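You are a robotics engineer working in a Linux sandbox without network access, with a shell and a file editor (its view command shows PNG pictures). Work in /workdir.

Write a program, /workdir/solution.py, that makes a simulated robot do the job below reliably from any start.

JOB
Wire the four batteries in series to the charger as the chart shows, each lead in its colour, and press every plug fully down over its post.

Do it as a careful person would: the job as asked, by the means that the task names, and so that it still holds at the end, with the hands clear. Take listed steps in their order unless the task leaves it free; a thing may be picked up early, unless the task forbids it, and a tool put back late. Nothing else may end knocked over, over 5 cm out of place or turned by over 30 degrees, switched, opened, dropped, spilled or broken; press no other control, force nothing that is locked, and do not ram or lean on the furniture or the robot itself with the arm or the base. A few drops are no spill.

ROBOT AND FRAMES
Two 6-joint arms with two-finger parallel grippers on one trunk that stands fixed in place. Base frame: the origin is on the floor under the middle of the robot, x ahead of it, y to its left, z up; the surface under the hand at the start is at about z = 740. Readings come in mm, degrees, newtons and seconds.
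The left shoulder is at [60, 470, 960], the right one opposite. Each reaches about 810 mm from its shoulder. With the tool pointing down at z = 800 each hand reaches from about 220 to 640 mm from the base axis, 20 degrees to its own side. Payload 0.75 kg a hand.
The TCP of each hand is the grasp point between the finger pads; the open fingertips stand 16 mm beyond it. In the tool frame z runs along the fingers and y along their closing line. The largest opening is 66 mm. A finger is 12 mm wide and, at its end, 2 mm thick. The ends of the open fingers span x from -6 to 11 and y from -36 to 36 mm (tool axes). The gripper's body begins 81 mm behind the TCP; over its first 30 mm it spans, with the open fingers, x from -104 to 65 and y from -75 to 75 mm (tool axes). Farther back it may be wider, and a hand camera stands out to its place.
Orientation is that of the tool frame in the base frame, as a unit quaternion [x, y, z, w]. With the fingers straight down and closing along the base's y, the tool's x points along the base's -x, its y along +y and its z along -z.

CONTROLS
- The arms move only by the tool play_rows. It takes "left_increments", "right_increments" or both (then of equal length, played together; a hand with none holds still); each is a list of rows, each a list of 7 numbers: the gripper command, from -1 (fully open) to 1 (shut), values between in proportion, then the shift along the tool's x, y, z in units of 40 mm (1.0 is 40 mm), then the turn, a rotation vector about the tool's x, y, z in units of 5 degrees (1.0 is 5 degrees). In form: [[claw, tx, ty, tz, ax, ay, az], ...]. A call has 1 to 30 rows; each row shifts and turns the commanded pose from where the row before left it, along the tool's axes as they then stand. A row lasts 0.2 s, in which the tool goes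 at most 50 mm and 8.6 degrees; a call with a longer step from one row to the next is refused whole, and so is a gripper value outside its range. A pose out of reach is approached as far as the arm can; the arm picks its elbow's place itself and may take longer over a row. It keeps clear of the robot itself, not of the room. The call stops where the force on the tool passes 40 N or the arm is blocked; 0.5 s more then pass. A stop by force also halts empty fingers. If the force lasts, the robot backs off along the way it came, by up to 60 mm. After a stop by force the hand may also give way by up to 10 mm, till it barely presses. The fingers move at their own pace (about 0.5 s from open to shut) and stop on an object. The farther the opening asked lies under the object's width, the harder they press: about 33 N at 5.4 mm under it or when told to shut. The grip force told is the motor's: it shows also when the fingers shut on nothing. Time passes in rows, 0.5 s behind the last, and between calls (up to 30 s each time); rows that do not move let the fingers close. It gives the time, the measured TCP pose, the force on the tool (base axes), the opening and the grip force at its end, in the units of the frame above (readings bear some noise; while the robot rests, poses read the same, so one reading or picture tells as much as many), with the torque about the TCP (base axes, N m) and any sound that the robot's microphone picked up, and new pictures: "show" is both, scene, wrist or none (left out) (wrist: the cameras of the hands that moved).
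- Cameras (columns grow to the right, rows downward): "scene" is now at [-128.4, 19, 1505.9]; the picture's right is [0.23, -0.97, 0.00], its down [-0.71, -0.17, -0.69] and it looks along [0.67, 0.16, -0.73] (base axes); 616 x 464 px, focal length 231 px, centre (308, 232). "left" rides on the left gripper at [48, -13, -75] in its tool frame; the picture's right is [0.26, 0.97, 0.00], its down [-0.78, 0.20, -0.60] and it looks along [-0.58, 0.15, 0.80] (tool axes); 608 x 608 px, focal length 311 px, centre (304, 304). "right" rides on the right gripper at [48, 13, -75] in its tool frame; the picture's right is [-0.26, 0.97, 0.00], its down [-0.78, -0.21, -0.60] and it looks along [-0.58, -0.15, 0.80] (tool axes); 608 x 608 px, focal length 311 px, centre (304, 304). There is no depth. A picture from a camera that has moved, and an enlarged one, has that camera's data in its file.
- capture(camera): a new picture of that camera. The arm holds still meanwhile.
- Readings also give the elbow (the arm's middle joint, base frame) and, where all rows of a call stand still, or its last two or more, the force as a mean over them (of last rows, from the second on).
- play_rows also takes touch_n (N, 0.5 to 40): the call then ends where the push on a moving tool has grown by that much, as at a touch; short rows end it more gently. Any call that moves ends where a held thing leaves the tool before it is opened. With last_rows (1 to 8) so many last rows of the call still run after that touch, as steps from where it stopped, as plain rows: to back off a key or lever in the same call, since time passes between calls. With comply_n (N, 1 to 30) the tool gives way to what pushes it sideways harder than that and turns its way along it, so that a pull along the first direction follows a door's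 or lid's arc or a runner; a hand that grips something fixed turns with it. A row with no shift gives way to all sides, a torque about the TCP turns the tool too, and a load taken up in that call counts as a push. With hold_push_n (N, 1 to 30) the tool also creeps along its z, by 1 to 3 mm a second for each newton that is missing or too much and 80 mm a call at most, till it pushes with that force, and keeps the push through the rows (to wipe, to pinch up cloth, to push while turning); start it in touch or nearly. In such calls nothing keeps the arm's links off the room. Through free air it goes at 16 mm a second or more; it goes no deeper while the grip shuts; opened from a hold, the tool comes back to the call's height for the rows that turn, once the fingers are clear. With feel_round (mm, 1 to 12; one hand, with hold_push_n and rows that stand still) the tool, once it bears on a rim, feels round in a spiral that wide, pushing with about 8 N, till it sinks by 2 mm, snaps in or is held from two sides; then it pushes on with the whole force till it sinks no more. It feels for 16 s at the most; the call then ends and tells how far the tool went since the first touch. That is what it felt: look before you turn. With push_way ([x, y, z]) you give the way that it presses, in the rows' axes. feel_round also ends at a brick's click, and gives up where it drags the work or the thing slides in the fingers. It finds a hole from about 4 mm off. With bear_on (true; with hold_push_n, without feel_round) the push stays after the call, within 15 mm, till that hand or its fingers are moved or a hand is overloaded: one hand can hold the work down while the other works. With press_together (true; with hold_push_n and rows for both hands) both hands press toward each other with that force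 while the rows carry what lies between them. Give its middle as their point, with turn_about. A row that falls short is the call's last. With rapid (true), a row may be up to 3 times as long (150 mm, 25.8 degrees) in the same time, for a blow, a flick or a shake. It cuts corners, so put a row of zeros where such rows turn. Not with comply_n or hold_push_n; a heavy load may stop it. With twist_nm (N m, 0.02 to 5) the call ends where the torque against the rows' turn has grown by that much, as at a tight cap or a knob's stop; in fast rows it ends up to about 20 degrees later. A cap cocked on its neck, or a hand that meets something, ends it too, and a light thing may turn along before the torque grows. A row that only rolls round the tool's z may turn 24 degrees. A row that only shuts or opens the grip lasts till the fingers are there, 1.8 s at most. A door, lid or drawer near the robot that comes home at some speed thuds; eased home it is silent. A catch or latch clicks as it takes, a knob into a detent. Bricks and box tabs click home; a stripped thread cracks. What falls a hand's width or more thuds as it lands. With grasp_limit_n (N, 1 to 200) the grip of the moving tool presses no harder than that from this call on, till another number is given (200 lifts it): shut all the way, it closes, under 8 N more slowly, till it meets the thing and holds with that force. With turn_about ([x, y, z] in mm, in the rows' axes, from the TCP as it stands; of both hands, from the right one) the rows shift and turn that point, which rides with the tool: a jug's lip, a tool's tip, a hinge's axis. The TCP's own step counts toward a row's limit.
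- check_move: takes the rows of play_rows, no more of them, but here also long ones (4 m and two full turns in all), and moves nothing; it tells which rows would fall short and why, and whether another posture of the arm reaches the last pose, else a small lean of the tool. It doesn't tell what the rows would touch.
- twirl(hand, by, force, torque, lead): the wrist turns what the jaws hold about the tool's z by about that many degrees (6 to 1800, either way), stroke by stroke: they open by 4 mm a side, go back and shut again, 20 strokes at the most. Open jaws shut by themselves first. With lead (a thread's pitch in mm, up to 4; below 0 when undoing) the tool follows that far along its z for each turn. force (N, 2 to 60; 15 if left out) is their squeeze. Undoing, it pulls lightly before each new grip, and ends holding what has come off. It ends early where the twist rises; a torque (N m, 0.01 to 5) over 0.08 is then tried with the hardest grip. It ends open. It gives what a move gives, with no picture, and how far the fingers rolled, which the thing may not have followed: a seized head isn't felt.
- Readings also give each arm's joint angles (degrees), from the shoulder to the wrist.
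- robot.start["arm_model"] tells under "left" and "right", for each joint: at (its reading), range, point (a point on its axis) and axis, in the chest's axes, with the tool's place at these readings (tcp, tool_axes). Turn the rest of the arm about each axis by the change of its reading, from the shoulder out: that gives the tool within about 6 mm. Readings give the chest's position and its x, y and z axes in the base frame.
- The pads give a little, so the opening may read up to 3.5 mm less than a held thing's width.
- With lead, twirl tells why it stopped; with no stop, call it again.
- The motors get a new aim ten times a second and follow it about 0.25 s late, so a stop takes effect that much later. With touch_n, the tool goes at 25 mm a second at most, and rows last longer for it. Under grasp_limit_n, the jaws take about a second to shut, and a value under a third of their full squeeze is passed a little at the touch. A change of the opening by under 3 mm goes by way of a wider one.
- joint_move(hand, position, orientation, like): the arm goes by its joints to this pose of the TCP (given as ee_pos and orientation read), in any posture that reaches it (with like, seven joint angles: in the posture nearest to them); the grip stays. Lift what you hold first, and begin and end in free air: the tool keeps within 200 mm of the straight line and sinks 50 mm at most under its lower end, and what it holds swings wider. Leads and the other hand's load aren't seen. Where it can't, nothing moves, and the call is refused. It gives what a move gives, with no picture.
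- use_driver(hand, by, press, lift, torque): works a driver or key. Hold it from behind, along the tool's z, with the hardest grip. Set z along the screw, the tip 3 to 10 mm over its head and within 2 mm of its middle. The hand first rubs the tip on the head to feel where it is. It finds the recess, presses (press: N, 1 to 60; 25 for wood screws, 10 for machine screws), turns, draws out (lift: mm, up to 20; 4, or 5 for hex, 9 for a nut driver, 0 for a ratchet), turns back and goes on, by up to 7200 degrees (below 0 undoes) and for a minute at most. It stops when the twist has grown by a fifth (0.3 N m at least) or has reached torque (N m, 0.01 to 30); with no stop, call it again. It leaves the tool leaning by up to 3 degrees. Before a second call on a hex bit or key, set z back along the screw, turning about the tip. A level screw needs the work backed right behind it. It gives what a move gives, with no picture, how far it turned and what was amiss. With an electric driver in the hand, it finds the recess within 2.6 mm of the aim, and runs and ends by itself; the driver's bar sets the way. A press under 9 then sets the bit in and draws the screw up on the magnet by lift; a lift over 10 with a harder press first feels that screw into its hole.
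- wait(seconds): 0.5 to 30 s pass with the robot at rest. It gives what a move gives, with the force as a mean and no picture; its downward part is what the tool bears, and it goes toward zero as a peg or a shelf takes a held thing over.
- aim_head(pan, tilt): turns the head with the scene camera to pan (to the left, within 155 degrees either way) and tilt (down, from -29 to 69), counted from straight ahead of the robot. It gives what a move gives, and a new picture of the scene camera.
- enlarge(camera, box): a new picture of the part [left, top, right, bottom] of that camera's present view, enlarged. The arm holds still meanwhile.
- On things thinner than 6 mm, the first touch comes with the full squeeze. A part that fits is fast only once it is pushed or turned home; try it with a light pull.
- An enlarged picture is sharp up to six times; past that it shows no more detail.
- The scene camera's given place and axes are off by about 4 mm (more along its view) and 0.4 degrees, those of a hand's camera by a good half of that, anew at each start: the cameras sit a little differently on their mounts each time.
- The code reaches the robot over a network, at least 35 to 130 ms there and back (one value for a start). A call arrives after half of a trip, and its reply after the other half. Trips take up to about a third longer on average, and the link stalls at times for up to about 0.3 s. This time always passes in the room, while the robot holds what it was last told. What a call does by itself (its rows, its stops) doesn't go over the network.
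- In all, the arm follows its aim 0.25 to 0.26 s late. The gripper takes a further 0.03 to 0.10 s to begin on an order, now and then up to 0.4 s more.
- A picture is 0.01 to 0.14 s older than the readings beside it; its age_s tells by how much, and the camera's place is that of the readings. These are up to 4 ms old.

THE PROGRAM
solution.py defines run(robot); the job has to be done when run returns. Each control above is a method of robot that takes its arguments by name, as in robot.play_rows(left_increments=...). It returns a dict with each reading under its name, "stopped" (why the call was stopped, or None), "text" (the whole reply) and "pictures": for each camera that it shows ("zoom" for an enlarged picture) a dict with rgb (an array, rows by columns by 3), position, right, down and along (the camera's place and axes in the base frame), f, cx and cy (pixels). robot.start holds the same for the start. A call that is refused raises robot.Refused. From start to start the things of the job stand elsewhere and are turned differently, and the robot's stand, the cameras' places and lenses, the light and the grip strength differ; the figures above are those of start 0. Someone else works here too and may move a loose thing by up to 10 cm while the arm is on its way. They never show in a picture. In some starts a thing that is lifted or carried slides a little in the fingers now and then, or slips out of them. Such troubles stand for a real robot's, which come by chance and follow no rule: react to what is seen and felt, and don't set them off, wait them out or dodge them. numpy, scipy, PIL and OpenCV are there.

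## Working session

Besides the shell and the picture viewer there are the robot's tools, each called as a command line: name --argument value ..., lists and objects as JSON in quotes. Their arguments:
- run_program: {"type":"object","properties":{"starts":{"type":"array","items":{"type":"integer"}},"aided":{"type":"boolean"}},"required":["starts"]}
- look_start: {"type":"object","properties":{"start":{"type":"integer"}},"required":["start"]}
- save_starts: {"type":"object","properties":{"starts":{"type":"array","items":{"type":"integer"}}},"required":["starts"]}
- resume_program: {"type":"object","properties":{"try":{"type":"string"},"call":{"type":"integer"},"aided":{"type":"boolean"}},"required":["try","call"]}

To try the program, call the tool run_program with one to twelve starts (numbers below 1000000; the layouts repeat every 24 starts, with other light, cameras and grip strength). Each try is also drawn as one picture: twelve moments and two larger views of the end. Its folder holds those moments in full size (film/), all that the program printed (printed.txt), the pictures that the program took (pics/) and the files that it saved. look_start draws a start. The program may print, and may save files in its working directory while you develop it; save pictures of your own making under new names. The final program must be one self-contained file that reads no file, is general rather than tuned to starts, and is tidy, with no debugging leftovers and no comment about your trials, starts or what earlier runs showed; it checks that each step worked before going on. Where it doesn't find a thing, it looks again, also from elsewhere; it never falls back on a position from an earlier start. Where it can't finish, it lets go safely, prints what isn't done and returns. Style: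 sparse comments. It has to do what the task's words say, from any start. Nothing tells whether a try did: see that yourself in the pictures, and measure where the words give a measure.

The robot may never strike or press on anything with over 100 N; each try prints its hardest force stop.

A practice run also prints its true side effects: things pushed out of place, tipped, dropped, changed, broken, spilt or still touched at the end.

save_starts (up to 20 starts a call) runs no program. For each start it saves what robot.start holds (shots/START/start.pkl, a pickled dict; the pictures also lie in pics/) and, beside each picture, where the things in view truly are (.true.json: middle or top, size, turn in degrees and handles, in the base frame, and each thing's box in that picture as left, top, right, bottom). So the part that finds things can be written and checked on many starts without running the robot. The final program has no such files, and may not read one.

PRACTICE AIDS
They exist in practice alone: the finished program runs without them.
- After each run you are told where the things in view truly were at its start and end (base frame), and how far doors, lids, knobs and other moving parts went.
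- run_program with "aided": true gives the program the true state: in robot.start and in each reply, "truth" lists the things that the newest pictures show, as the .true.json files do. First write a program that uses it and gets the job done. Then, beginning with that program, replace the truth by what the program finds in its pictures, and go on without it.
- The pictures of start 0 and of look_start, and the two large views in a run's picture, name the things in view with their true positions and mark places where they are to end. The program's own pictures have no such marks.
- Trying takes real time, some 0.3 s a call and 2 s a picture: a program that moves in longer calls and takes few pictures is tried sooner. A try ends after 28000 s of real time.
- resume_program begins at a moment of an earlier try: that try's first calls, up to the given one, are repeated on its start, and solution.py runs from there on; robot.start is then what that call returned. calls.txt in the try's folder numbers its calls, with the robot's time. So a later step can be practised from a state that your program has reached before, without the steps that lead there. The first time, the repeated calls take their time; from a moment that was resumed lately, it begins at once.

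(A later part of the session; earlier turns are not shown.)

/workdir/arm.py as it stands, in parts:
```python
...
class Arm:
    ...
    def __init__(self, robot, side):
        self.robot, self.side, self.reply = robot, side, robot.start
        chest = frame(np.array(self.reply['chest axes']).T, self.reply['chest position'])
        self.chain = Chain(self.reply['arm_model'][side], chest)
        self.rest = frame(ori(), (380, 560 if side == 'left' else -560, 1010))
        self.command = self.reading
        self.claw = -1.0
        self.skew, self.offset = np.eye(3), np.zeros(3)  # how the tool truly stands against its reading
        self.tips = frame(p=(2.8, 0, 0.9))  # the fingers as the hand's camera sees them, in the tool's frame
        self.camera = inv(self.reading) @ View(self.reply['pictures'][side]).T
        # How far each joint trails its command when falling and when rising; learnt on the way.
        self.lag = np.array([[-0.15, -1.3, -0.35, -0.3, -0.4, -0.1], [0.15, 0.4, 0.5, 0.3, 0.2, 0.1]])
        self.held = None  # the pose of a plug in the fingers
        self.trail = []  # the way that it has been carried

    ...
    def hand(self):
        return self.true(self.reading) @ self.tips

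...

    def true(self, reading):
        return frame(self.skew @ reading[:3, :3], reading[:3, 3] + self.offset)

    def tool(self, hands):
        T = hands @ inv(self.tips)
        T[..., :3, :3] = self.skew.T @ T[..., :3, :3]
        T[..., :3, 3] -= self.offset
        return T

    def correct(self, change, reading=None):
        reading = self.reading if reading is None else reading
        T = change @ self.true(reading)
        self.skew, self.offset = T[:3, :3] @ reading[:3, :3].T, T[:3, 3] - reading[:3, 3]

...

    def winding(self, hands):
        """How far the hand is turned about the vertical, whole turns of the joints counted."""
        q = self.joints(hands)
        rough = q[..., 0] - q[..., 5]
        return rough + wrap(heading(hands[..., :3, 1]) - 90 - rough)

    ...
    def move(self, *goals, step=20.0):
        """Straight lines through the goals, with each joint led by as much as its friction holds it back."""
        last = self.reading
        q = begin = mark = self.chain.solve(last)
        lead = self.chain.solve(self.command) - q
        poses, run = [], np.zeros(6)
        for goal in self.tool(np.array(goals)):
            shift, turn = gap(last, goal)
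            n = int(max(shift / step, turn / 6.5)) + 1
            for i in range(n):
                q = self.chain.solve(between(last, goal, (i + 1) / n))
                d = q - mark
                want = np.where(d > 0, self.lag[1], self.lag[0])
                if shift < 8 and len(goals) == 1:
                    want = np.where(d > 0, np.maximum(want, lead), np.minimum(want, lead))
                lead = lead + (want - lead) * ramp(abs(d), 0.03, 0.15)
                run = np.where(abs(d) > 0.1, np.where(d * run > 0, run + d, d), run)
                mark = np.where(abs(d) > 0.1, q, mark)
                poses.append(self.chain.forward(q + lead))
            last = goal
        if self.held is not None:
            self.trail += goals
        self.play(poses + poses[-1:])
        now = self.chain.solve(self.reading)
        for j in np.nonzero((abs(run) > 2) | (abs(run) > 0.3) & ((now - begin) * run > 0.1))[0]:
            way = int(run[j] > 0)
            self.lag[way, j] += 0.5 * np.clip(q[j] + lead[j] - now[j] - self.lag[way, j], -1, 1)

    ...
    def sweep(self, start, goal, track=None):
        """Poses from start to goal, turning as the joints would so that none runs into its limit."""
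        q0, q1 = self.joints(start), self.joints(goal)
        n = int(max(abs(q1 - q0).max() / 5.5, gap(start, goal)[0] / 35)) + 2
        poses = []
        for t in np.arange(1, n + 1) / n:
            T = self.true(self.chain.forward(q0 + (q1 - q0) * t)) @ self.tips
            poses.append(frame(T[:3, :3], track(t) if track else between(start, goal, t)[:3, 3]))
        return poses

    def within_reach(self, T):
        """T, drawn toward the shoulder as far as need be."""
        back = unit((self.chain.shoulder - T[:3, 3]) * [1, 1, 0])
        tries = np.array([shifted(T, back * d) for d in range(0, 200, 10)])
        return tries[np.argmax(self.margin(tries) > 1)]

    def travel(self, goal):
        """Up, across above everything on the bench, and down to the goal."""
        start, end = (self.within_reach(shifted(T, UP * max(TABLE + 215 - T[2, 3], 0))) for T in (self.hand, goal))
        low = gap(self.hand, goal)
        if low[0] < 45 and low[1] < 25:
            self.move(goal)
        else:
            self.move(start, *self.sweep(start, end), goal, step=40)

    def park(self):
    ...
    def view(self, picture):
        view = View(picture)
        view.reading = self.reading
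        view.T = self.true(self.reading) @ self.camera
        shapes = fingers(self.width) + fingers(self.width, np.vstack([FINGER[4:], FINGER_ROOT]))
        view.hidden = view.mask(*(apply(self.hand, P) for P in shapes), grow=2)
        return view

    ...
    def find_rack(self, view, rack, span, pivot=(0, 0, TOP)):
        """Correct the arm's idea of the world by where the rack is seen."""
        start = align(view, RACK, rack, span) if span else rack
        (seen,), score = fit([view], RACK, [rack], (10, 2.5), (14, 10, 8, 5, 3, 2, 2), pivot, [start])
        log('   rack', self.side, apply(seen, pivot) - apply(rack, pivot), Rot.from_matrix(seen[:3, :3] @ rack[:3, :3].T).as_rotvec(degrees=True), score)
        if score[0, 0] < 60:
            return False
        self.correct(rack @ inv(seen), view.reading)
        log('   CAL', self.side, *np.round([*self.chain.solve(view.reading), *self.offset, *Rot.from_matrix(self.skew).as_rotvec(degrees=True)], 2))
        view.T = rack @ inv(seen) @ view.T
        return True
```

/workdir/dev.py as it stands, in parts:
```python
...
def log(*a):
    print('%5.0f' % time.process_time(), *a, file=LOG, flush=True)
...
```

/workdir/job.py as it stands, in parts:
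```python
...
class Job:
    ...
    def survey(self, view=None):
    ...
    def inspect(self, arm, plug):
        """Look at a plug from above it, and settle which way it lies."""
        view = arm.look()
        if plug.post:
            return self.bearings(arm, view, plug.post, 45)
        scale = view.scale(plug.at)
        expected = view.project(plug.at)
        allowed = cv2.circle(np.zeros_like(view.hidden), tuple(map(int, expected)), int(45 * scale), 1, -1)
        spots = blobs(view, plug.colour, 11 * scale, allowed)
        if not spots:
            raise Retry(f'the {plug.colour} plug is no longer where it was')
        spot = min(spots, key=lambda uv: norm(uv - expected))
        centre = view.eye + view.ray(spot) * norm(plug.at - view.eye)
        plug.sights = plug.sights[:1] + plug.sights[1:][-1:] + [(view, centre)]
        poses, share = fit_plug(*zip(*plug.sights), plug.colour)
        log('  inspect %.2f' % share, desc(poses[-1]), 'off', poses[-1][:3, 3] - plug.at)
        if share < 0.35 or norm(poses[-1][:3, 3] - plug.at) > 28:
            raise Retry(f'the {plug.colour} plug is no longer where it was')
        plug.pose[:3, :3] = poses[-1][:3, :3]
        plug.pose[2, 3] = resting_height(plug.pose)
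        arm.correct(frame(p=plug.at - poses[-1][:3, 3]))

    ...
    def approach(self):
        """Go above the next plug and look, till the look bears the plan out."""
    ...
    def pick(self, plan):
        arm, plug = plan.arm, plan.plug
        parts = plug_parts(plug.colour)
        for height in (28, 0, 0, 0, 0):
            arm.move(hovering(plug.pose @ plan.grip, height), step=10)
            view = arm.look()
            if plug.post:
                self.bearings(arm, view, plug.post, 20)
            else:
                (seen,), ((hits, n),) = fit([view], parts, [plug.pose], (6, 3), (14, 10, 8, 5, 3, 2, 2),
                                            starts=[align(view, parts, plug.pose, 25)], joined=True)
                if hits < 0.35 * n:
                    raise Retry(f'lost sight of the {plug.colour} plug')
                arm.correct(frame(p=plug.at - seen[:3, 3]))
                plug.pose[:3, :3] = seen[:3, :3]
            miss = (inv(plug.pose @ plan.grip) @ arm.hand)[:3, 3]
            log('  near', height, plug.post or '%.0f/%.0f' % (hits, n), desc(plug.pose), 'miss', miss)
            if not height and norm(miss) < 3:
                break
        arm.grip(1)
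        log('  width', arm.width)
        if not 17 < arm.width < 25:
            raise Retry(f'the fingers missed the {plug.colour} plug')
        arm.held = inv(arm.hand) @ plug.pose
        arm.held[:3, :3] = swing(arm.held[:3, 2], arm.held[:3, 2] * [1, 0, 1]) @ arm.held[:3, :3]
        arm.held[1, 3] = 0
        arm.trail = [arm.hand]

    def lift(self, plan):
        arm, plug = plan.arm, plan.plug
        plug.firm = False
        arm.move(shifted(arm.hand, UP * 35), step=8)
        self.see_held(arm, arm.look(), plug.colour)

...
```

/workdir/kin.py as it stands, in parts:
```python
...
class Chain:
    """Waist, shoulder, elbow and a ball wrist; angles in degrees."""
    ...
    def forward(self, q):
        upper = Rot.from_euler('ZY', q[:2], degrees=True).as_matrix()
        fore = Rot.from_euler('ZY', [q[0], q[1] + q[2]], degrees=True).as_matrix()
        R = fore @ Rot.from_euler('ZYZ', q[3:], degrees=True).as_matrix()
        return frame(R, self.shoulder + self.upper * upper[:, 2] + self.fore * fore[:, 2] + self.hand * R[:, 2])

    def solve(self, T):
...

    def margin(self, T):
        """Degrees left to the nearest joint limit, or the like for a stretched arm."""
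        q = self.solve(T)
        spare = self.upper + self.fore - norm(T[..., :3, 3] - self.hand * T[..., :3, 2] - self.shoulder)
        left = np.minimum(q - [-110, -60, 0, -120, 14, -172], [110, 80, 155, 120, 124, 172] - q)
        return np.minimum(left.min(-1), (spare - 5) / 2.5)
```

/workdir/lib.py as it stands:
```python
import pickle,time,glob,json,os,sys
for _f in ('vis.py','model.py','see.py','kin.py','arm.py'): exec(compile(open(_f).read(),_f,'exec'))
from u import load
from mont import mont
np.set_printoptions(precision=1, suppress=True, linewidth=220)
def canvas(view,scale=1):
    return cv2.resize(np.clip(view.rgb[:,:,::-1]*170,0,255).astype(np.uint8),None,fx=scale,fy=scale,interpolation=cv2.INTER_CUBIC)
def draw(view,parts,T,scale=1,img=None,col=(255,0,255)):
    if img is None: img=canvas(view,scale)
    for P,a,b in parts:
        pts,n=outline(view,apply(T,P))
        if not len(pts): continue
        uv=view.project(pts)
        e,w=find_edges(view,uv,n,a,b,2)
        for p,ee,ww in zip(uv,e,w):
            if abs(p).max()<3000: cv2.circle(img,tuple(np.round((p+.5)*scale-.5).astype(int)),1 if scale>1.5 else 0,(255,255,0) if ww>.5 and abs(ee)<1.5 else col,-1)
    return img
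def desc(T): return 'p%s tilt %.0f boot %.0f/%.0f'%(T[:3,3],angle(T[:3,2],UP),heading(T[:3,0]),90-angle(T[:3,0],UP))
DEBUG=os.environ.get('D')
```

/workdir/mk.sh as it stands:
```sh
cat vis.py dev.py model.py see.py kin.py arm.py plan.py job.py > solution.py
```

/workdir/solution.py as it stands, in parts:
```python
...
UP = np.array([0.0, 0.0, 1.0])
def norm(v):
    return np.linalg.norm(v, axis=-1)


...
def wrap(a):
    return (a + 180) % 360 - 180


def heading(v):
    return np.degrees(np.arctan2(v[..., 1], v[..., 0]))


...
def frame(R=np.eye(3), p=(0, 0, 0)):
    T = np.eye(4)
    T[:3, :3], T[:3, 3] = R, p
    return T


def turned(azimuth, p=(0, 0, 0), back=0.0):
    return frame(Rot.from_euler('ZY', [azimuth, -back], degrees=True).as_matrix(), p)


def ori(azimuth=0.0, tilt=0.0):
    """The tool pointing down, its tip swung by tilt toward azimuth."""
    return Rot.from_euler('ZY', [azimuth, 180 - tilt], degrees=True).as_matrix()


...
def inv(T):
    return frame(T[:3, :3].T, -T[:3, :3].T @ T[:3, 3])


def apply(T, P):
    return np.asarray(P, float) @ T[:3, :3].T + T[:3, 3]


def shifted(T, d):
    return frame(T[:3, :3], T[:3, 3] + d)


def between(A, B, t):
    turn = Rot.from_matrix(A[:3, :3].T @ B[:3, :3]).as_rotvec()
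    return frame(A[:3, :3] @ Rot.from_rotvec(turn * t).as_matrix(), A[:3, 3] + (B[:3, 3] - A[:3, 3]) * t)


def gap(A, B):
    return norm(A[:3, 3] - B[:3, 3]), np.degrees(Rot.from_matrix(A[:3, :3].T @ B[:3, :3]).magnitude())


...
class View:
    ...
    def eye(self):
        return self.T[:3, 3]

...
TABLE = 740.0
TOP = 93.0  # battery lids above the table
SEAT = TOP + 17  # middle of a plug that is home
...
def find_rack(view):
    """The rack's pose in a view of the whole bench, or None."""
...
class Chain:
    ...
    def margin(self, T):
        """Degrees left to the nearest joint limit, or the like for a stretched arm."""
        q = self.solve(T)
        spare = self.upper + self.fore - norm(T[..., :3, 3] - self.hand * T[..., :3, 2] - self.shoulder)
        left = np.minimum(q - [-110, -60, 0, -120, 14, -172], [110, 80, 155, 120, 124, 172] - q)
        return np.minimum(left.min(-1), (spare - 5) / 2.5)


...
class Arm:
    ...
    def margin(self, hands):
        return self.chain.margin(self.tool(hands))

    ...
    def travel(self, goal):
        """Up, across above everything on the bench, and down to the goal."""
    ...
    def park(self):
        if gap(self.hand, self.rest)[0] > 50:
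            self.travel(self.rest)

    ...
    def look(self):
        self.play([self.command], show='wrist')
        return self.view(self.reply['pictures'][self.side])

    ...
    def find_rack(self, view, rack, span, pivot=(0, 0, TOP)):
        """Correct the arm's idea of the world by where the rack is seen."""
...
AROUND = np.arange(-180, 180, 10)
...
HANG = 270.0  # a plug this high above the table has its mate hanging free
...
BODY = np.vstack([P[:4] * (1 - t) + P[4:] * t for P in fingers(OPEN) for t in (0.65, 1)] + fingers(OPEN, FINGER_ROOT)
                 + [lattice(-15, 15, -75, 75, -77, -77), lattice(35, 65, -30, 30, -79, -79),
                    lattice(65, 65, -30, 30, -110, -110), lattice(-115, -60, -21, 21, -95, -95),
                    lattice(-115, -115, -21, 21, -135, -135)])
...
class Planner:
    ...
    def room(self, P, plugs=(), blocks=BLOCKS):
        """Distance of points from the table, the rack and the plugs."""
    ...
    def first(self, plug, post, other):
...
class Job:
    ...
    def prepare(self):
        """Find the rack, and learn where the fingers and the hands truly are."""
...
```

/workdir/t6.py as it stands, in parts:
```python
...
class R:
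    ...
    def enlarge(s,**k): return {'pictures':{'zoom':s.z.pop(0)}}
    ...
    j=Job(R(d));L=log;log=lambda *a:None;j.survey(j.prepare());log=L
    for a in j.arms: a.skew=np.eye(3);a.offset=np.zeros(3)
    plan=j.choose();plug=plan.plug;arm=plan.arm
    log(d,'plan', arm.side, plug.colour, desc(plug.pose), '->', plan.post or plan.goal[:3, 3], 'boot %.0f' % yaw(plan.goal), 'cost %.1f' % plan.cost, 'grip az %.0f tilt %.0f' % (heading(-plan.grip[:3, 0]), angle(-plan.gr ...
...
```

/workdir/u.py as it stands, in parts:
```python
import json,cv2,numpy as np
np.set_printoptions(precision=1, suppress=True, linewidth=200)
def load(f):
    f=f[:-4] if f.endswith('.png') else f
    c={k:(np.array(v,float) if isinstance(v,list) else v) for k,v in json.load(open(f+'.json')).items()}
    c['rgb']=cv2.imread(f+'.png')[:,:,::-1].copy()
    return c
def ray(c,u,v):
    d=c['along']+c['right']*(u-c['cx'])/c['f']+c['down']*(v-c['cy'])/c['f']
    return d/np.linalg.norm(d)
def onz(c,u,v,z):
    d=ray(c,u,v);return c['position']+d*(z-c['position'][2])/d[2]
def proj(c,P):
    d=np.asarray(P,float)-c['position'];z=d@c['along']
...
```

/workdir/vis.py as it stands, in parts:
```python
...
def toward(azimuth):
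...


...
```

View /workdir/viz/b.png

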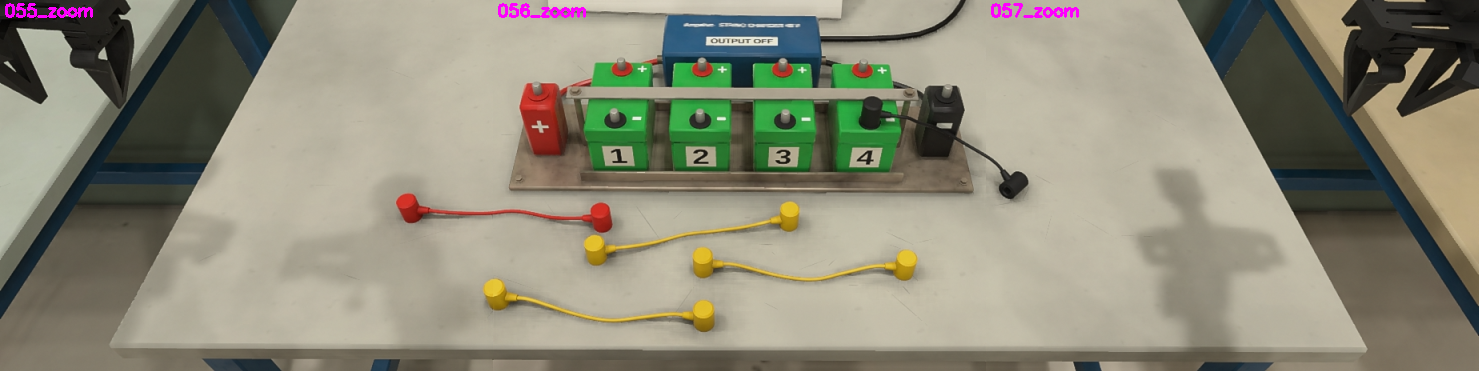

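View /workdir/viz/a.png

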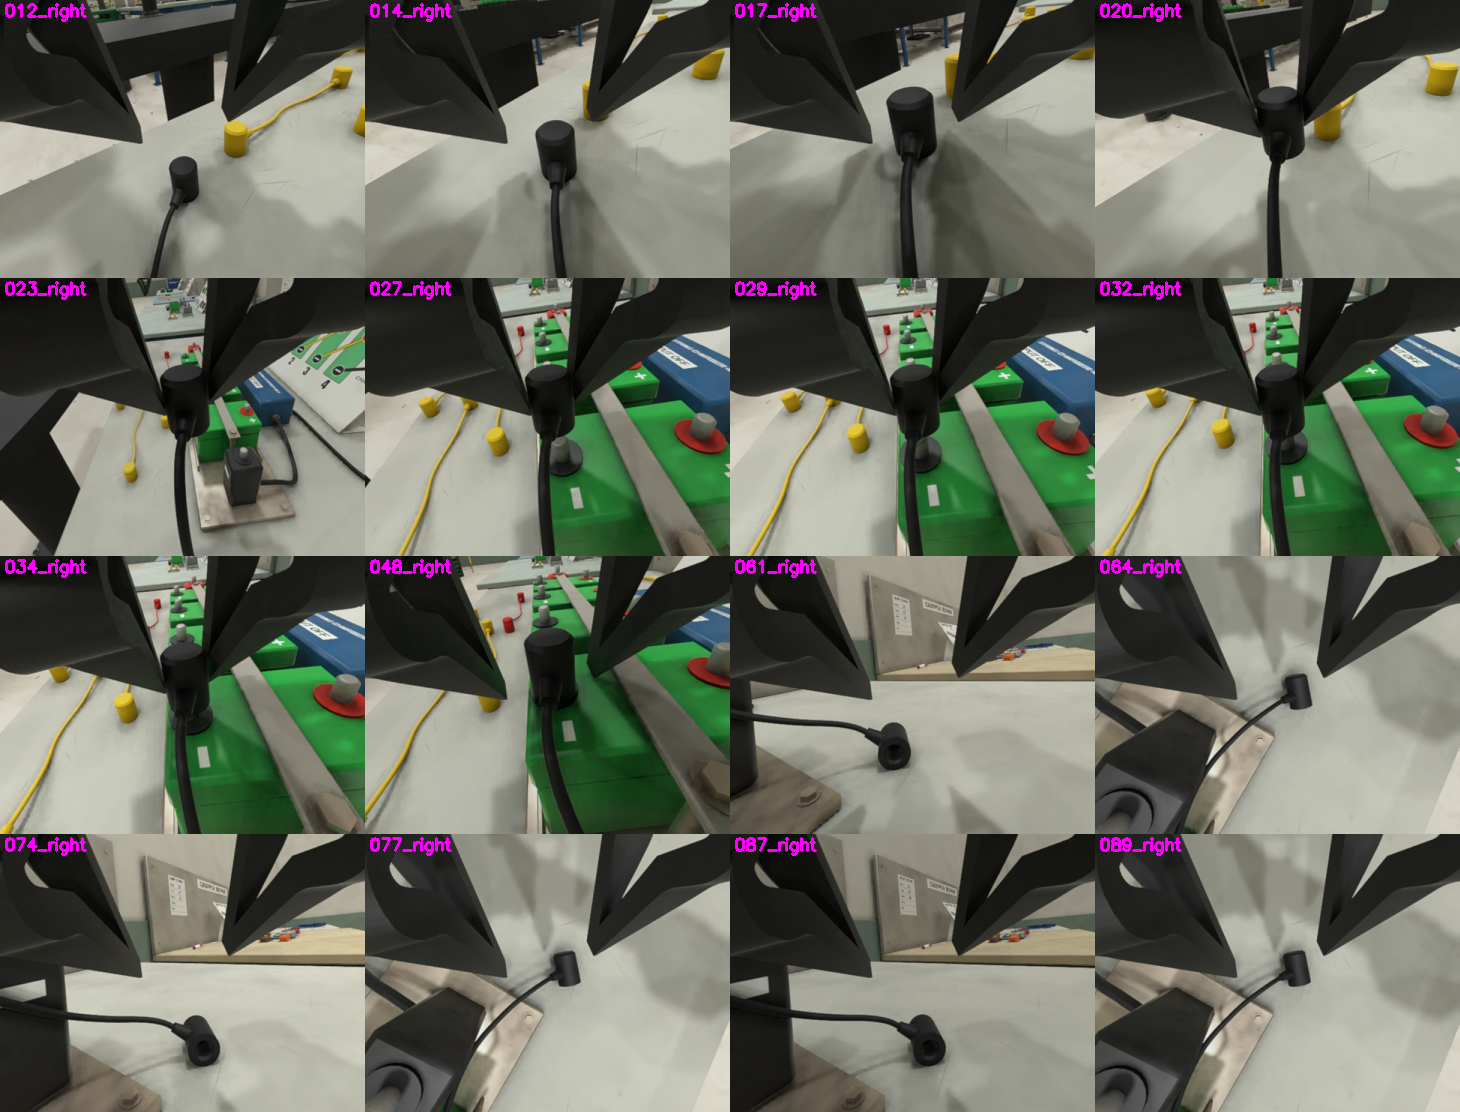

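```bash
cd /workdir && grep -h CAL runs/01[456]*/log.txt | awk '!s[$0]++' | cut -c7- ; ls runs/0*/log.txt; cat probe.py survey.py | head -60
```

```text
   CAL left -53.07 33.1 57.43 0.03 90.45 -52.84 0.67 10.91 -2.21 3.74 -2.5 -1.86
   CAL right 50.2 17.76 64.48 -0.25 98.6 49.94 -10.24 10.87 -0.85 3.68 3.31 0.23
   CAL right 31.93 40.18 46.98 21.86 91.83 -88.24 -2.18 5.41 8.16 4.53 2.2 -0.18
   CAL right 17.42 60.57 39.56 20.05 87.02 -106.81 0.31 5.88 6.1 4.7 1.48 -1.29
   CAL right 17.52 61.46 37.86 19.62 88.93 -107.66 -0.25 5.55 6.81 4.4 1.51 -1.5
   CAL right 18.7 61.44 37.8 17.26 88.76 -107.27 -0.44 6.14 5.8 4.63 1.66 -1.31
   CAL right 18.6 61.17 39.07 17.39 87.41 -108.16 0.08 6.42 4.61 4.9 1.48 -1.13
   CAL right 18.82 61.9 36.16 15.8 90.34 -106.74 -0.73 6.21 5.13 4.72 1.63 -1.19
   CAL right 19.0 62.52 36.73 16.29 89.18 -107.29 -0.73 5.93 3.96 5.14 1.26 -1.1
   CAL right 18.53 62.51 38.66 17.1 86.94 -107.88 -1.17 6.12 4.3 5.16 0.84 -1.29
   CAL right 18.38 62.51 34.69 16.76 91.42 -107.32 -1.2 5.71 4.29 5.28 0.81 -0.97
   CAL left -53.07 33.1 57.43 0.03 90.45 -52.84 0.78 10.98 -2.21 3.74 -2.5 -1.85
   CAL right 50.2 17.76 64.48 -0.25 98.6 49.94 -10.1 10.94 -0.84 3.68 3.31 0.24
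   CAL left -53.07 33.1 57.43 0.03 90.45 -52.84 0.71 10.9 -2.21 3.74 -2.5 -1.84
   CAL right 50.2 17.76 64.48 -0.25 98.6 49.94 -10.11 10.83 -0.85 3.68 3.31 0.26
   CAL right 8.51 24.96 72.32 20.96 82.47 -93.96 0.77 5.56 8.36 4.93 0.73 -0.96
   CAL right 29.37 52.19 52.85 18.99 70.62 -77.15 -0.59 5.08 5.07 4.53 1.74 -1.63
   CAL right 29.41 52.16 53.71 18.85 68.9 -79.05 -0.3 4.89 4.52 4.59 1.67 -1.74
   CAL right 29.4 51.97 55.21 18.94 67.45 -80.11 -0.17 4.79 4.89 4.55 1.57 -1.76
   CAL right 29.39 52.35 56.08 19.41 66.05 -80.86 -0.04 4.98 4.7 4.4 1.58 -1.88
   CAL right 29.48 53.94 56.67 19.52 64.47 -81.15 0.36 4.74 4.65 4.48 1.57 -2.08
runs/014_start26/log.txt
runs/015_start26/log.txt
runs/016_start26/log.txt

def run(robot):
    head = View(robot.aim_head(pan=0, tilt=50)['pictures']['scene'])
    s = robot.start
    chest = frame(np.array(s['chest axes']).T, s['chest position'])
    rows = {}
    for h, sg in (('left', 1), ('right', -1)):
        K = Chain(s['arm_model'][h], chest)
        T = frame(Rot.from_quat(s[h + '_orientation']).as_matrix(), s[h + '_ee_pos'])
        q = K.solve(T); q1 = K.solve(frame(ori(10 * sg, 0), [380, 560 * sg, 1000])); rows[h + '_increments'] = []
        for i in range(20):
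            S = K.forward(q + (q1 - q) * (i + 1) / 20); D = inv(T) @ S; T = S
            rows[h + '_increments'].append([-1, *map(float, D[:3, 3] / 40), *map(float, Rot.from_matrix(D[:3, :3]).as_rotvec(degrees=True) / 5)])
    r = robot.play_rows(**rows)
    corners = head.project(np.array([[250, 0, TABLE], [660, 0, TABLE + 140]]))
    top, bottom = int(corners[1, 1]), int(corners[0, 1])
    width = int(np.ceil((bottom - top) * head.w / head.h))
    left = (head.w - 3 * width) // 2
    tiles = [robot.enlarge(camera='scene', box=[left + i * width, top, left + (i + 1) * width, bottom])['pictures']['zoom'] for i in range(3)]
    print([(t['f'], t['cx'], t['cy'], t['rgb'].shape) for t in tiles])

def stitched(robot):
    """The bench from the head, joined from three enlarged pictures."""
    tiles = [robot.enlarge(camera='scene', box=[left, 195, left + 120, 285])['pictures']['zoom'] for left in (148, 248, 348)]
    return tiles
```

```bash
cd /workdir && cat > exp2.py <<'E'

def run(robot):
    job = Job(robot)
    job.prepare()
    rng = np.random.default_rng(1)
    for arm in job.arms:
        n = 0
        while n < 16:
            R = ori(rng.uniform(-180, 180), rng.uniform(-35, 50))
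            target = apply(job.rack, (0, rng.uniform(-180, 180), TOP))
            cam = frame(R) @ arm.camera
            T = frame(R, target - cam[:3, 2] * rng.uniform(170, 280) - cam[:3, 3])
            if T[2, 3] < TABLE + 175 or T[0, 3] > 620 or arm.margin(T) < 3 or job.planner.room(apply(T, BODY)).min() < 60: continue
            n += 1
            arm.travel(T)
            arm.find_rack(arm.look(), job.rack, 60)
        arm.park()
E
sh mk.sh; cat exp2.py >> solution.py
```

```text
(no output)
```

run_program --starts '[26,29]'

```text
start 26: the program ran to its end; ended at 247 s after 84 calls; force stops 0; side effects: none; picture: runs/017_start26/film.png
truly, at the start (base frame, mm): red lead middle [447.0, 259.0, 746.0]; red plug middle [448.0, 365.0, 755.0], turned -93.0 degrees; red plug middle [437.0, 154.0, 755.0], turned 87.0 degrees; yellow lead middle [318.0, 140.0, 746.0]; yellow plug middle [334.0, 244.0, 755.0], turned -96.0 degrees; yellow plug middle [310.0, 35.0, 755.0], turned 84.0 degrees; yellow lead middle [419.0, 45.0, 746.0]; yellow plug middle [392.0, 147.0, 755.0], turned -77.0 degrees; yellow plug middle [438.0, -59.0, 755.0], turned 103.0 degrees; yellow lead middle [370.0, -77.0, 746.0]; yellow plug middle [376.0, 28.0, 755.0], turned -91.0 degrees; yellow plug middle [374.0, -183.0, 755.0], turned 89.0 degrees; black lead middle [449.0, -339.0, 746.0]; black plug middle [384.0, -256.0, 755.0], turned -55.0 degrees; black plug middle [506.0, -428.0, 755.0], turned 125.0 degrees
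truly, at the end (base frame, mm): red lead middle [447.0, 259.0, 746.0]; red plug middle [448.0, 365.0, 755.0], turned -93.0 degrees; red plug middle [437.0, 154.0, 755.0], turned 87.0 degrees; yellow lead middle [318.0, 140.0, 746.0]; yellow plug middle [334.0, 244.0, 755.0], turned -96.0 degrees; yellow plug middle [310.0, 35.0, 755.0], turned 84.0 degrees; yellow lead middle [419.0, 45.0, 746.0]; yellow plug middle [392.0, 147.0, 755.0], turned -77.0 degrees; yellow plug middle [438.0, -59.0, 755.0], turned 103.0 degrees; yellow lead middle [370.0, -77.0, 746.0]; yellow plug middle [376.0, 28.0, 755.0], turned -91.0 degrees; yellow plug middle [374.0, -183.0, 755.0], turned 89.0 degrees; black lead middle [449.0, -339.0, 746.0]; black plug middle [384.0, -256.0, 755.0], turned -55.0 degrees; black plug middle [506.0, -428.0, 755.0], turned 125.0 degrees

start 29: the program ran to its end; ended at 264 s after 86 calls; force stops 0; side effects: none; picture: runs/017_start29/film.png
truly, at the start (base frame, mm): red lead middle [447.0, 306.0, 746.0]; red plug middle [472.0, 408.0, 755.0], turned -107.0 degrees; red plug middle [411.0, 206.0, 755.0], turned 73.0 degrees; yellow lead middle [358.0, 156.0, 746.0]; yellow plug middle [339.0, 259.0, 755.0], turned -77.0 degrees; yellow plug middle [386.0, 54.0, 755.0], turned 103.0 degrees; yellow lead middle [409.0, 33.0, 746.0]; yellow plug middle [382.0, 135.0, 755.0], turned -78.0 degrees; yellow plug middle [428.0, -71.0, 755.0], turned 103.0 degrees; yellow lead middle [358.0, -176.0, 746.0]; yellow plug middle [384.0, -73.0, 755.0], turned -102.0 degrees; yellow plug middle [342.0, -280.0, 755.0], turned 79.0 degrees; black lead middle [331.0, -266.0, 745.0]; black plug middle [322.0, -161.0, 755.0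], turned -89.0 degrees; black plug middle [330.0, -371.0, 755.0], turned 93.0 degrees
truly, at the end (base frame, mm): red lead middle [447.0, 306.0, 746.0]; red plug middle [472.0, 408.0, 755.0], turned -107.0 degrees; red plug middle [411.0, 206.0, 755.0], turned 73.0 degrees; yellow lead middle [358.0, 156.0, 746.0]; yellow plug middle [339.0, 259.0, 755.0], turned -77.0 degrees; yellow plug middle [386.0, 54.0, 755.0], turned 103.0 degrees; yellow lead middle [409.0, 33.0, 746.0]; yellow plug middle [382.0, 135.0, 755.0], turned -78.0 degrees; yellow plug middle [428.0, -71.0, 755.0], turned 103.0 degrees; yellow lead middle [358.0, -176.0, 746.0]; yellow plug middle [384.0, -73.0, 755.0], turned -102.0 degrees; yellow plug middle [342.0, -280.0, 755.0], turned 79.0 degrees; black lead middle [331.0, -266.0, 745.0]; black plug middle [322.0, -161.0, 755.0], turned -89.0 degrees; black plug middle [330.0, -371.0, 755.0], turned 93.0 degrees
```

```bash
cd /workdir; cat > t8.py <<'E'
from lib import *
from scipy.optimize import least_squares
st=pickle.load(open('shots/0/start.pkl','rb'));chest=frame(np.array(st['chest axes']).T,st['chest position'])
for d in sorted(glob.glob('runs/017*')):
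  for side in ('left','right'):
    K=Chain(st['arm_model'][side],chest)
    L=open(d+'/log.txt').read().split('\n')
    D=np.array([[float(x) for x in l.split()[3:]] for l in L if 'CAL '+side in l])
    hits=[l.split('[[')[1].split()[0] for l in L if 'rack '+side in l]
    def pred(x,q,model):
        dq=x[:6].copy()
        if model>1:
            r=np.radians(q);T=K.forward(q)
            elbow=K.shoulder+K.upper*Rot.from_euler('ZY',q[:2],degrees=True).as_matrix()[:,2]
            wrist=T[:3,3]-K.hand*T[:3,2];out=toward(q[0])
            dq[1]+=x[9]*((wrist-K.shoulder)@out-400)/400;dq[2]+=x[10]*((wrist-elbow)@out-300)/300
        T=K.forward(q+dq);T[:3,3]+=x[6:9];return T
    def res(x,model,prior=True):
        out=[]
        for r in D:
            T0=K.forward(r[:6]);T=pred(x,r[:6],model)
            out+=[*(T[:3,3]-T0[:3,3]-r[6:9])/2,*(Rot.from_matrix(T[:3,:3]@T0[:3,:3].T@Rot.from_rotvec(r[9:],degrees=True).as_matrix().T).as_rotvec(degrees=True))/.5]
        return np.array(out+(list(x/np.array([3]*6+[6]*3+[2,2])) if prior else []))
    print(d,side,len(D),'raw rms',D[:,6:].std(0))
    for model in (1,2):
        s=least_squares(res,np.zeros(11),args=(model,),loss='soft_l1');R=res(s.x,model,False).reshape(-1,6)*[2,2,2,.5,.5,.5]
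        print(' ',model,s.x,'rms',np.sqrt((R**2).mean(0)))
    if side=='right':
        for r,e,h in zip(D,R,hits):print('     ',r[:6].round(),r[6:],e,h)
E
python3 t8.py
```

```text
runs/017_start26 left 17 raw rms [1.3 2.5 2.8 0.3 0.9 0.6]
  1 [-1.4  0.4 -0.1  4.1  1.3  0.4  1.4  6.  -0.2  0.   0. ] rms [0.7 1.  0.8 0.2 0.2 0.1]
  2 [-1.4  0.3 -0.1  4.1  1.3  0.4  1.5  5.9 -0.3  0.2  0.1] rms [0.7 1.  0.8 0.2 0.2 0.1]
runs/017_start26 right 17 raw rms [2.8 2.9 3.9 0.5 0.9 0.8]
  1 [-1.5 -0.4  0.3  5.1 -0.5 -1.3 -3.4  2.7 -2.2  0.   0. ] rms [1.5 1.3 1.  0.2 0.3 0.2]
  2 [-1.5 -0.   0.   5.1 -0.5 -1.3 -4.   2.3 -1.3 -0.3 -0.5] rms [1.6 1.3 1.  0.2 0.3 0.2]
      [50. 18. 64. -0. 99. 50.] [-10.3  10.9  -0.8   3.7   3.3   0.2] [ 1.6 -2.6  0.2  0.   0.2  0.3] 277.7
      [ 51.  38.  70. -15.  54.  29.] [-5.6  2.8 -3.   3.2  3.1 -1.6] [ 1.  -0.9 -0.2 -0.1  0.2 -0.1] 560.8
      [ 34.  56.  29. -22. 100. -74.] [-4.5  2.7 -5.7  4.4  3.1  0.3] [-0.6  1.8 -0.1 -0.  -0.4  0.1] 525.3
      [ 37.  56.  41. -27.  81. -96.] [-4.7  1.5 -6.6  4.   3.2 -0.8] [-1.4  1.2 -0.5  0.1 -0.3  0.1] 311.8
      [36. 36. 67. -6. 73. 11.] [-7.   6.8 -1.6  4.3  2.5 -1.3] [ 1.3 -0.5  0.1 -0.1  0.  -0. ] 334.1
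      [  9.  29.  84.  21.  60. -82.] [ 0.7  4.8  3.7  4.8  0.3 -2.2] [ 0.2  0.3  0.8 -0.3 -0.5 -0.3] 287.9
      [  37.   45.   47.  -27.   73. -125.] [-3.9  0.6 -6.8  4.   2.6 -0.5] [-1.4  1.8 -0.1 -0.2  0.2  0.2] 220.
      [ 51.  33.  74. -11.  55.  19.] [-6.2  3.1 -2.3  3.4  3.1 -1.4] [ 1.3 -0.2 -0.2 -0.2  0.2 -0.2] 604.8
      [ 38.  59.  31.  11.  75. -51.] [-3.9  3.7  1.3  4.8  1.4 -0.2] [ 1.7  0.7  3.5 -0.4  0.8 -0.1] 568.6
      [ 27.  57.  25.  13.  79. 136.] [-0.3  5.8  5.6  4.5  1.1  0.1] [-2.1 -2.  -0.2  0.1  0.1  0.2] 617.5
      [ 28.  30.  84.   4.  53. -33.] [-3.2  4.7  0.6  4.5  1.8 -2. ] [ 0.5  0.1  0.1 -0.4 -0.3 -0.3] 432.9
      [37. 50. 41. -3. 94. 20.] [-7.   7.3 -0.7  4.6  2.6 -0.3] [ 1.6 -0.7  0.2 -0.1  0.1  0. ] 399.3
      [  40.   52.   50.  -31.   64. -117.] [-3.1 -0.7 -6.2  3.5  3.  -1.2] [-2.2  0.7 -1.   0.1 -0.  -0. ] 439.3
      [  44.   52.   39.  -36.   80. -102.] [-2.9 -0.7 -8.3  3.3  3.8 -0.5] [-2.3  1.6 -1.2  0.1 -0.3  0.1] 411.8
      [53. 53. 38. -7. 75.  6.] [-5.8  4.1 -1.1  3.3  3.4 -0.2] [ 1.1  0.1  0.4 -0.   0.1  0. ] 753.8
      [ 31.  56.  32.   3.  69. 161.] [ 0.4  4.6  2.8  4.1  1.9 -0.2] [-3.  -1.4 -0.4  0.3 -0.2  0.1] 651.2
      [ 45.  33.  73. -10.  64.  27.] [-7.1  5.4 -2.7  3.8  2.9 -1.6] [ 0.9 -0.8  0.1 -0.2  0.2  0. ] 475.
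runs/017_start29 left 17 raw rms [2.2 2.1 1.5 0.2 0.4 0.3]
  1 [-1.4  0.  -0.1  2.1  0.7  0.6  7.7 -0.1 -0.   0.   0. ] rms [1.6 0.9 0.5 0.1 0.3 0.1]
  2 [-1.4 -0.1 -0.1  2.1  0.7  0.6  7.9 -0.3 -0.4  0.2 -0.1] rms [1.6 0.9 0.5 0.1 0.3 0.1]
runs/017_start29 right 17 raw rms [1.  1.2 0.6 0.4 0.7 0.2]
  1 [ 0.1 -0.2  0.6  0.4 -0.2 -2.2  3.1 -6.7  2.7  0.   0. ] rms [1.  1.1 0.6 0.3 0.4 0.1]
  2 [ 0.1 -0.1  0.5  0.4 -0.2 -2.2  2.8 -6.8  3.2 -0.2  0.3] rms [1.  1.1 0.6 0.3 0.4 0.1]
      [51. 24. 70. -0. 87. 51.] [-0.7 -4.9  1.2 -0.1  0.7  2.1] [ 1.1 -1.7 -0.1  0.2 -0.2  0.2] 340.9
      [52. 59. 25. -2. 81.  6.] [ 1.8 -7.   2.1 -0.5  0.   2.3] [-1.4  1.1 -0.3  0.2 -0.   0. ] 693.2
      [ 50.  37.  73. -10.  52.  29.] [ 0.1 -7.1  1.7 -0.9  0.   2. ] [-0.   0.2 -0.5  0.3  0.1  0.2] 513.4
      [ 32.  58.  23. -16. 104. -73.] [ 2.6 -4.7  1.4  0.1  1.1  2.4] [-1.3 -0.6  0.2 -0.  -0.1 -0. ] 489.4
      [ 37.  63.  24.   7.  66. 163.] [-0.2 -4.8  2.1 -0.  -0.3  2.2] [ 1.  -0.6 -0.2 -0.4 -0.2 -0.1] 900.1
      [51. 61. 30. -1. 72.  4.] [ 1.7 -7.2  1.9 -0.6 -0.2  2.2] [-1.3  1.2 -0.1  0.3  0.1  0.1] 786.6
      [ 35.  55.  41. -21.  80. -97.] [ 1.2 -4.1  1.5 -0.3  0.9  2.3] [-0.6 -1.5 -0.1 -0.1 -0.  -0.1] 319.5
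      [33. 35. 70. -1. 71. 10.] [ 0.2 -6.5  1.6 -0.1  0.4  2.3] [ 0.1  0.5 -0.2  0.2 -0.1 -0.1] 320.1
      [  7.  29.  85.  26.  60. -83.] [ 1.6 -6.2  1.5 -0.1 -0.8  1.8] [-0.7  0.9  0.2  0.1  0.1  0.1] 262.
      [  30.   57.   29.   -4.   77. -166.] [ 0.8 -3.9  1.8  0.   0.4  2.4] [ 0.1 -1.2 -0.2 -0.4 -0.3 -0.1] 508.3
      [  36.   43.   48.  -24.   71. -121.] [-1.2 -4.8  0.7 -0.4  0.2  2.1] [ 1.9 -0.7  0.1 -0.5  0.5 -0. ] 237.3
      [48. 32. 77. -7. 52. 18.] [ 0.3 -7.3  1.4 -0.9 -0.1  2. ] [-0.2  0.6 -0.4  0.3  0.1  0.1] 582.3
      [ 37.  57.  34.  16.  74. -50.] [ 0.9 -7.2 -0.3  0.3 -1.9  2.1] [-0.3  1.6  2.4 -0.2  1.5  0. ] 553.
      [ 25.  55.  30.  19.  78. 137.] [-0.7 -5.4  2.2  0.3 -0.5  2.2] [ 1.8  0.3 -0.1 -0.4 -0.1 -0.1] 579.8
      [ 25.  29.  84.  10.  54. -36.] [ 0.9 -6.9  1.2 -0.2 -0.3  2.1] [-0.6  1.   0.1  0.1  0.1 -0. ] 441.1
      [35. 49. 44.  2. 92. 21.] [ 0.  -6.5  1.9  0.2  0.5  2.3] [ 0.5  0.8 -0.1  0.2 -0.1 -0. ] 367.5
      [  39.   51.   51.  -27.   63. -115.] [ 0.3 -4.   1.4 -0.8  0.7  2.2] [ 0.1 -1.9 -0.3 -0.1 -0.  -0.1] 446.5
```

```bash
cd /workdir && cp arm.py arm_v1.py && python3 - <<'E'
s=open('kin.py').read()
s=s.replace('''    def margin(self, T):
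        """Degrees left to the nearest joint limit, or the like for a stretched arm."""
        q = self.solve(T)
''','''    def margin(self, T, offsets):
        """Degrees left to the nearest joint limit, or the like for a stretched arm."""
        q = self.solve(T) - offsets
''')
open('kin.py','w').write(s)
s=open('arm.py').read()
s=s.replace("""        self.skew, self.offset = np.eye(3), np.zeros(3)  # how the tool truly stands against its reading
""","""        # Offsets of the six joints, of the arm's foot and of the hand's camera; learnt from seeing the rack.
        self.error, self.doubt = np.zeros(12), np.diag([1, 0.4, 0.5, 3.5, 1, 1.5, 5, 5, 3, 1.5, 1.5, 1.5]) ** 2
        self.learnt_at = None
        self.local = np.eye(4)  # what the last look adds to that
""")
a=s.index("    def true(self");b=s.index("    def winding")
s=s[:a]+'''    def modelled(self, q, error):
        return frame(p=error[6:9]) @ self.chain.forward(q + error[:6]) @ frame(p=error[9:])

    def true(self, reading):
        return self.local @ self.modelled(self.chain.solve(reading), self.error)

    def flange(self, hands):
        return frame(p=-self.error[6:9]) @ inv(self.local) @ hands @ inv(frame(p=self.error[9:]) @ self.tips)

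    def joints(self, hands):
        return self.chain.solve(self.flange(hands)) - self.error[:6]

    def margin(self, hands):
        return self.chain.margin(self.flange(hands), self.error[:6])

    def learn(self, reading, seen):
        """Take in where the tool truly was at a reading, unless that is beyond belief."""
        def miss(error):
            T = self.modelled(q, error)
            return np.append(seen[:3, 3] - T[:3, 3], Rot.from_matrix(seen[:3, :3] @ T[:3, :3].T).as_rotvec(degrees=True))

        q = self.chain.solve(reading)
        off = miss(self.error)
        H = np.column_stack([off - miss(self.error + d) for d in np.eye(12)])
        surprise = np.linalg.inv(H @ self.doubt @ H.T + np.diag([2, 2, 2, 0.6, 0.6, 0.6]) ** 2)
        log('   CAL', self.side, q.round(), off, '%.0f' % (off @ surprise @ off), self.error)
        if off @ surprise @ off > 120:
            return False
        if self.learnt_at is None or abs(q - self.learnt_at).max() > 8:
            gain = self.doubt @ H.T @ surprise
            self.error, self.doubt, self.learnt_at = self.error + gain @ off, self.doubt - gain @ H @ self.doubt, q
        self.local = seen @ inv(self.modelled(q, self.error))
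        return True

    def shift(self, d):
        self.local = shifted(self.local, d)

'''+s[b:]
s=s.replace("""        last = self.reading
        q = begin = mark = self.chain.solve(last)
""","""        last = self.hand
        q = begin = mark = self.chain.solve(self.reading)
""")
s=s.replace("for goal in self.tool(np.array(goals)):","for goal in goals:")
s=s.replace("q = self.chain.solve(between(last, goal, (i + 1) / n))","q = self.joints(between(last, goal, (i + 1) / n))")
s=s.replace("T = self.true(self.chain.forward(q0 + (q1 - q0) * t)) @ self.tips","T = self.local @ self.modelled(q0 + (q1 - q0) * t, self.error) @ self.tips")
s=s.replace('''        start, end = (self.within_reach(shifted(T, UP * max(TABLE + 215 - T[2, 3], 0))) for T in (self.hand, goal))
        low = gap(self.hand, goal)
        if low[0] < 45 and low[1] < 25:
            self.move(goal)
        else:
            self.move(start, *self.sweep(start, end), goal, step=40)
''','''        shift, turn = gap(self.hand, goal)
        if shift < 45 and turn < 25:
            return self.move(goal)
        self.local = np.eye(4)
        start, end = (self.within_reach(shifted(T, UP * max(TABLE + 215 - T[2, 3], 0))) for T in (self.hand, goal))
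        self.move(start, *self.sweep(start, end), goal, step=40)
''')
a=s.index("        if score[0, 0] < 60:");b=s.index("        view.T = rack @ inv(seen)")
s=s[:a]+"""        if score[0, 0] < 60 or not self.learn(view.reading, rack @ inv(seen) @ view.T @ inv(self.camera)):
            return False
"""+s[b:]
open('arm.py','w').write(s)
s=open('job.py').read()
s=s.replace("arm.correct(frame(p=plug.at - poses[-1][:3, 3]))","arm.shift(plug.at - poses[-1][:3, 3])").replace("arm.correct(frame(p=plug.at - seen[:3, 3]))","arm.shift(plug.at - seen[:3, 3])")
open('job.py','w').write(s)
s=open('t6.py').read()
s=s.replace("    for a in j.arms: a.skew=np.eye(3);a.offset=np.zeros(3)\n","")
open('t6.py','w').write(s)
E
cat > exp.py <<'E'

def tellB(job, tag, colour='red'):
    r = job.robot.enlarge(camera='scene', box=[150, 190, 330, 325])
    ts = r['truth']['things'] if isinstance(r['truth'], dict) else r['truth']
    ts = sorted([t for t in ts if t['name'] == colour + ' plug'], key=lambda t: -t['centre'][2])
    if len(ts) == 2:
        a, b = (np.array(t['centre']) for t in ts)
        log('  B', tag, 'D %.0f h %.0f az %.0f' % (norm((a - b)[:2]), a[2] - 755, heading(b - a)), b, 'yaw %.0f' % wrap(ts[1]['yaw'] - heading(a - b)), 'tilt', ts[1]['tilt'])

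def run(robot):
    job = Job(robot)
    job.survey(job.prepare())
    job.choose = lambda: min((job.planner.first(p, 'charger +', '1 +') for p in job.plugs if p.colour == 'red'), key=lambda p: p.cost)
    job.planner.outlook = lambda *a: np.where(AROUND == 100, 0, 99.)
    plan = job.approach(); job.pick(plan); job.lift(plan); arm = plan.arm
    post = np.array([440., 250, 850])
    V1 = [(185, 110), (20, 30), (0, 31), (0, 18.5), (0, 0)]
    V2 = [(185, 110), (25, 22), (12, 21), (0, 18), (0, 0)]
    V3 = [(215, 110), (120, 30), (25, 22), (0, 18), (0, 0)]
    V4 = [(185, 110), (100, 0), (50, -5), (20, 20), (0, 18), (0, 0)]
    for az, name, V in [(az, n, V) for az in (115, 95) for n, V in (('V1', V1), ('V2', V2), ('V3', V3), ('V4', V4))]:
        way = toward(az); goal = turned(az, post); H = lambda d, h: arm.within_reach(frame(goal[:3, :3], post + way * d + UP * h) @ inv(arm.held))
        top = H(V[0][0], HANG - SEAT)
        mid = arm.within_reach(shifted(arm.hand, UP * (top[2, 3] - arm.hand[2, 3])))
        arm.move(mid, *arm.sweep(mid, top), step=25)
        log('cycle', az, name); robot.wait(seconds=1)
        arm.move(H(*V[0]), H(*V[1]), step=14); tellB(job, V[1])
        for p in V[2:]:
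            arm.move(H(*p), step=8); tellB(job, p)
E
sh mk.sh; python3 t6.py 'runs/013_start26' | head -1; cat exp.py >> solution.py
```

```text
 12.9 runs/013_start26 plan right black p[ 377.9 -244.6  755.4] tilt 2 boot -56/2 -> 4 - boot -110 cost 1.4 grip az 180 tilt 30 [  20.5   43.7   98.8   32.2   50.3 -130.4]
```

run_program --starts '[26]' --aided true

```text
start 26: the program ran to its end; ended at 167 s after 103 calls; force stops 0; side effects: string red lead a is still touched; picture: runs/018_start26/film.png
truly, at the start (base frame, mm): red lead middle [447.0, 259.0, 746.0]; red plug middle [448.0, 365.0, 755.0], turned -93.0 degrees; red plug middle [437.0, 154.0, 755.0], turned 87.0 degrees; yellow lead middle [318.0, 140.0, 746.0]; yellow plug middle [334.0, 244.0, 755.0], turned -96.0 degrees; yellow plug middle [310.0, 35.0, 755.0], turned 84.0 degrees; yellow lead middle [419.0, 45.0, 746.0]; yellow plug middle [392.0, 147.0, 755.0], turned -77.0 degrees; yellow plug middle [438.0, -59.0, 755.0], turned 103.0 degrees; yellow lead middle [370.0, -77.0, 746.0]; yellow plug middle [376.0, 28.0, 755.0], turned -91.0 degrees; yellow plug middle [374.0, -183.0, 755.0], turned 89.0 degrees; black lead middle [449.0, -339.0, 746.0]; black plug middle [384.0, -256.0, 755.0], turned -55.0 degrees; black plug middle [506.0, -428.0, 755.0], turned 125.0 degrees
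truly, at the end (base frame, mm): red lead middle [422.0, 322.0, 792.0]; red plug middle [445.0, 247.0, 850.0], turned 96.0 degrees; red plug middle [405.0, 410.0, 752.0], turned -87.0 degrees; yellow lead middle [318.0, 140.0, 746.0]; yellow plug middle [334.0, 244.0, 755.0], turned -96.0 degrees; yellow plug middle [310.0, 35.0, 755.0], turned 84.0 degrees; yellow lead middle [419.0, 45.0, 746.0]; yellow plug middle [392.0, 147.0, 755.0], turned -77.0 degrees; yellow plug middle [438.0, -59.0, 755.0], turned 103.0 degrees; yellow lead middle [370.0, -77.0, 746.0]; yellow plug middle [376.0, 28.0, 755.0], turned -91.0 degrees; yellow plug middle [374.0, -183.0, 755.0], turned 89.0 degrees; black lead middle [449.0, -339.0, 746.0]; black plug middle [384.0, -256.0, 755.0], turned -55.0 degrees; black plug middle [506.0, -428.0, 755.0], turned 125.0 degrees
```

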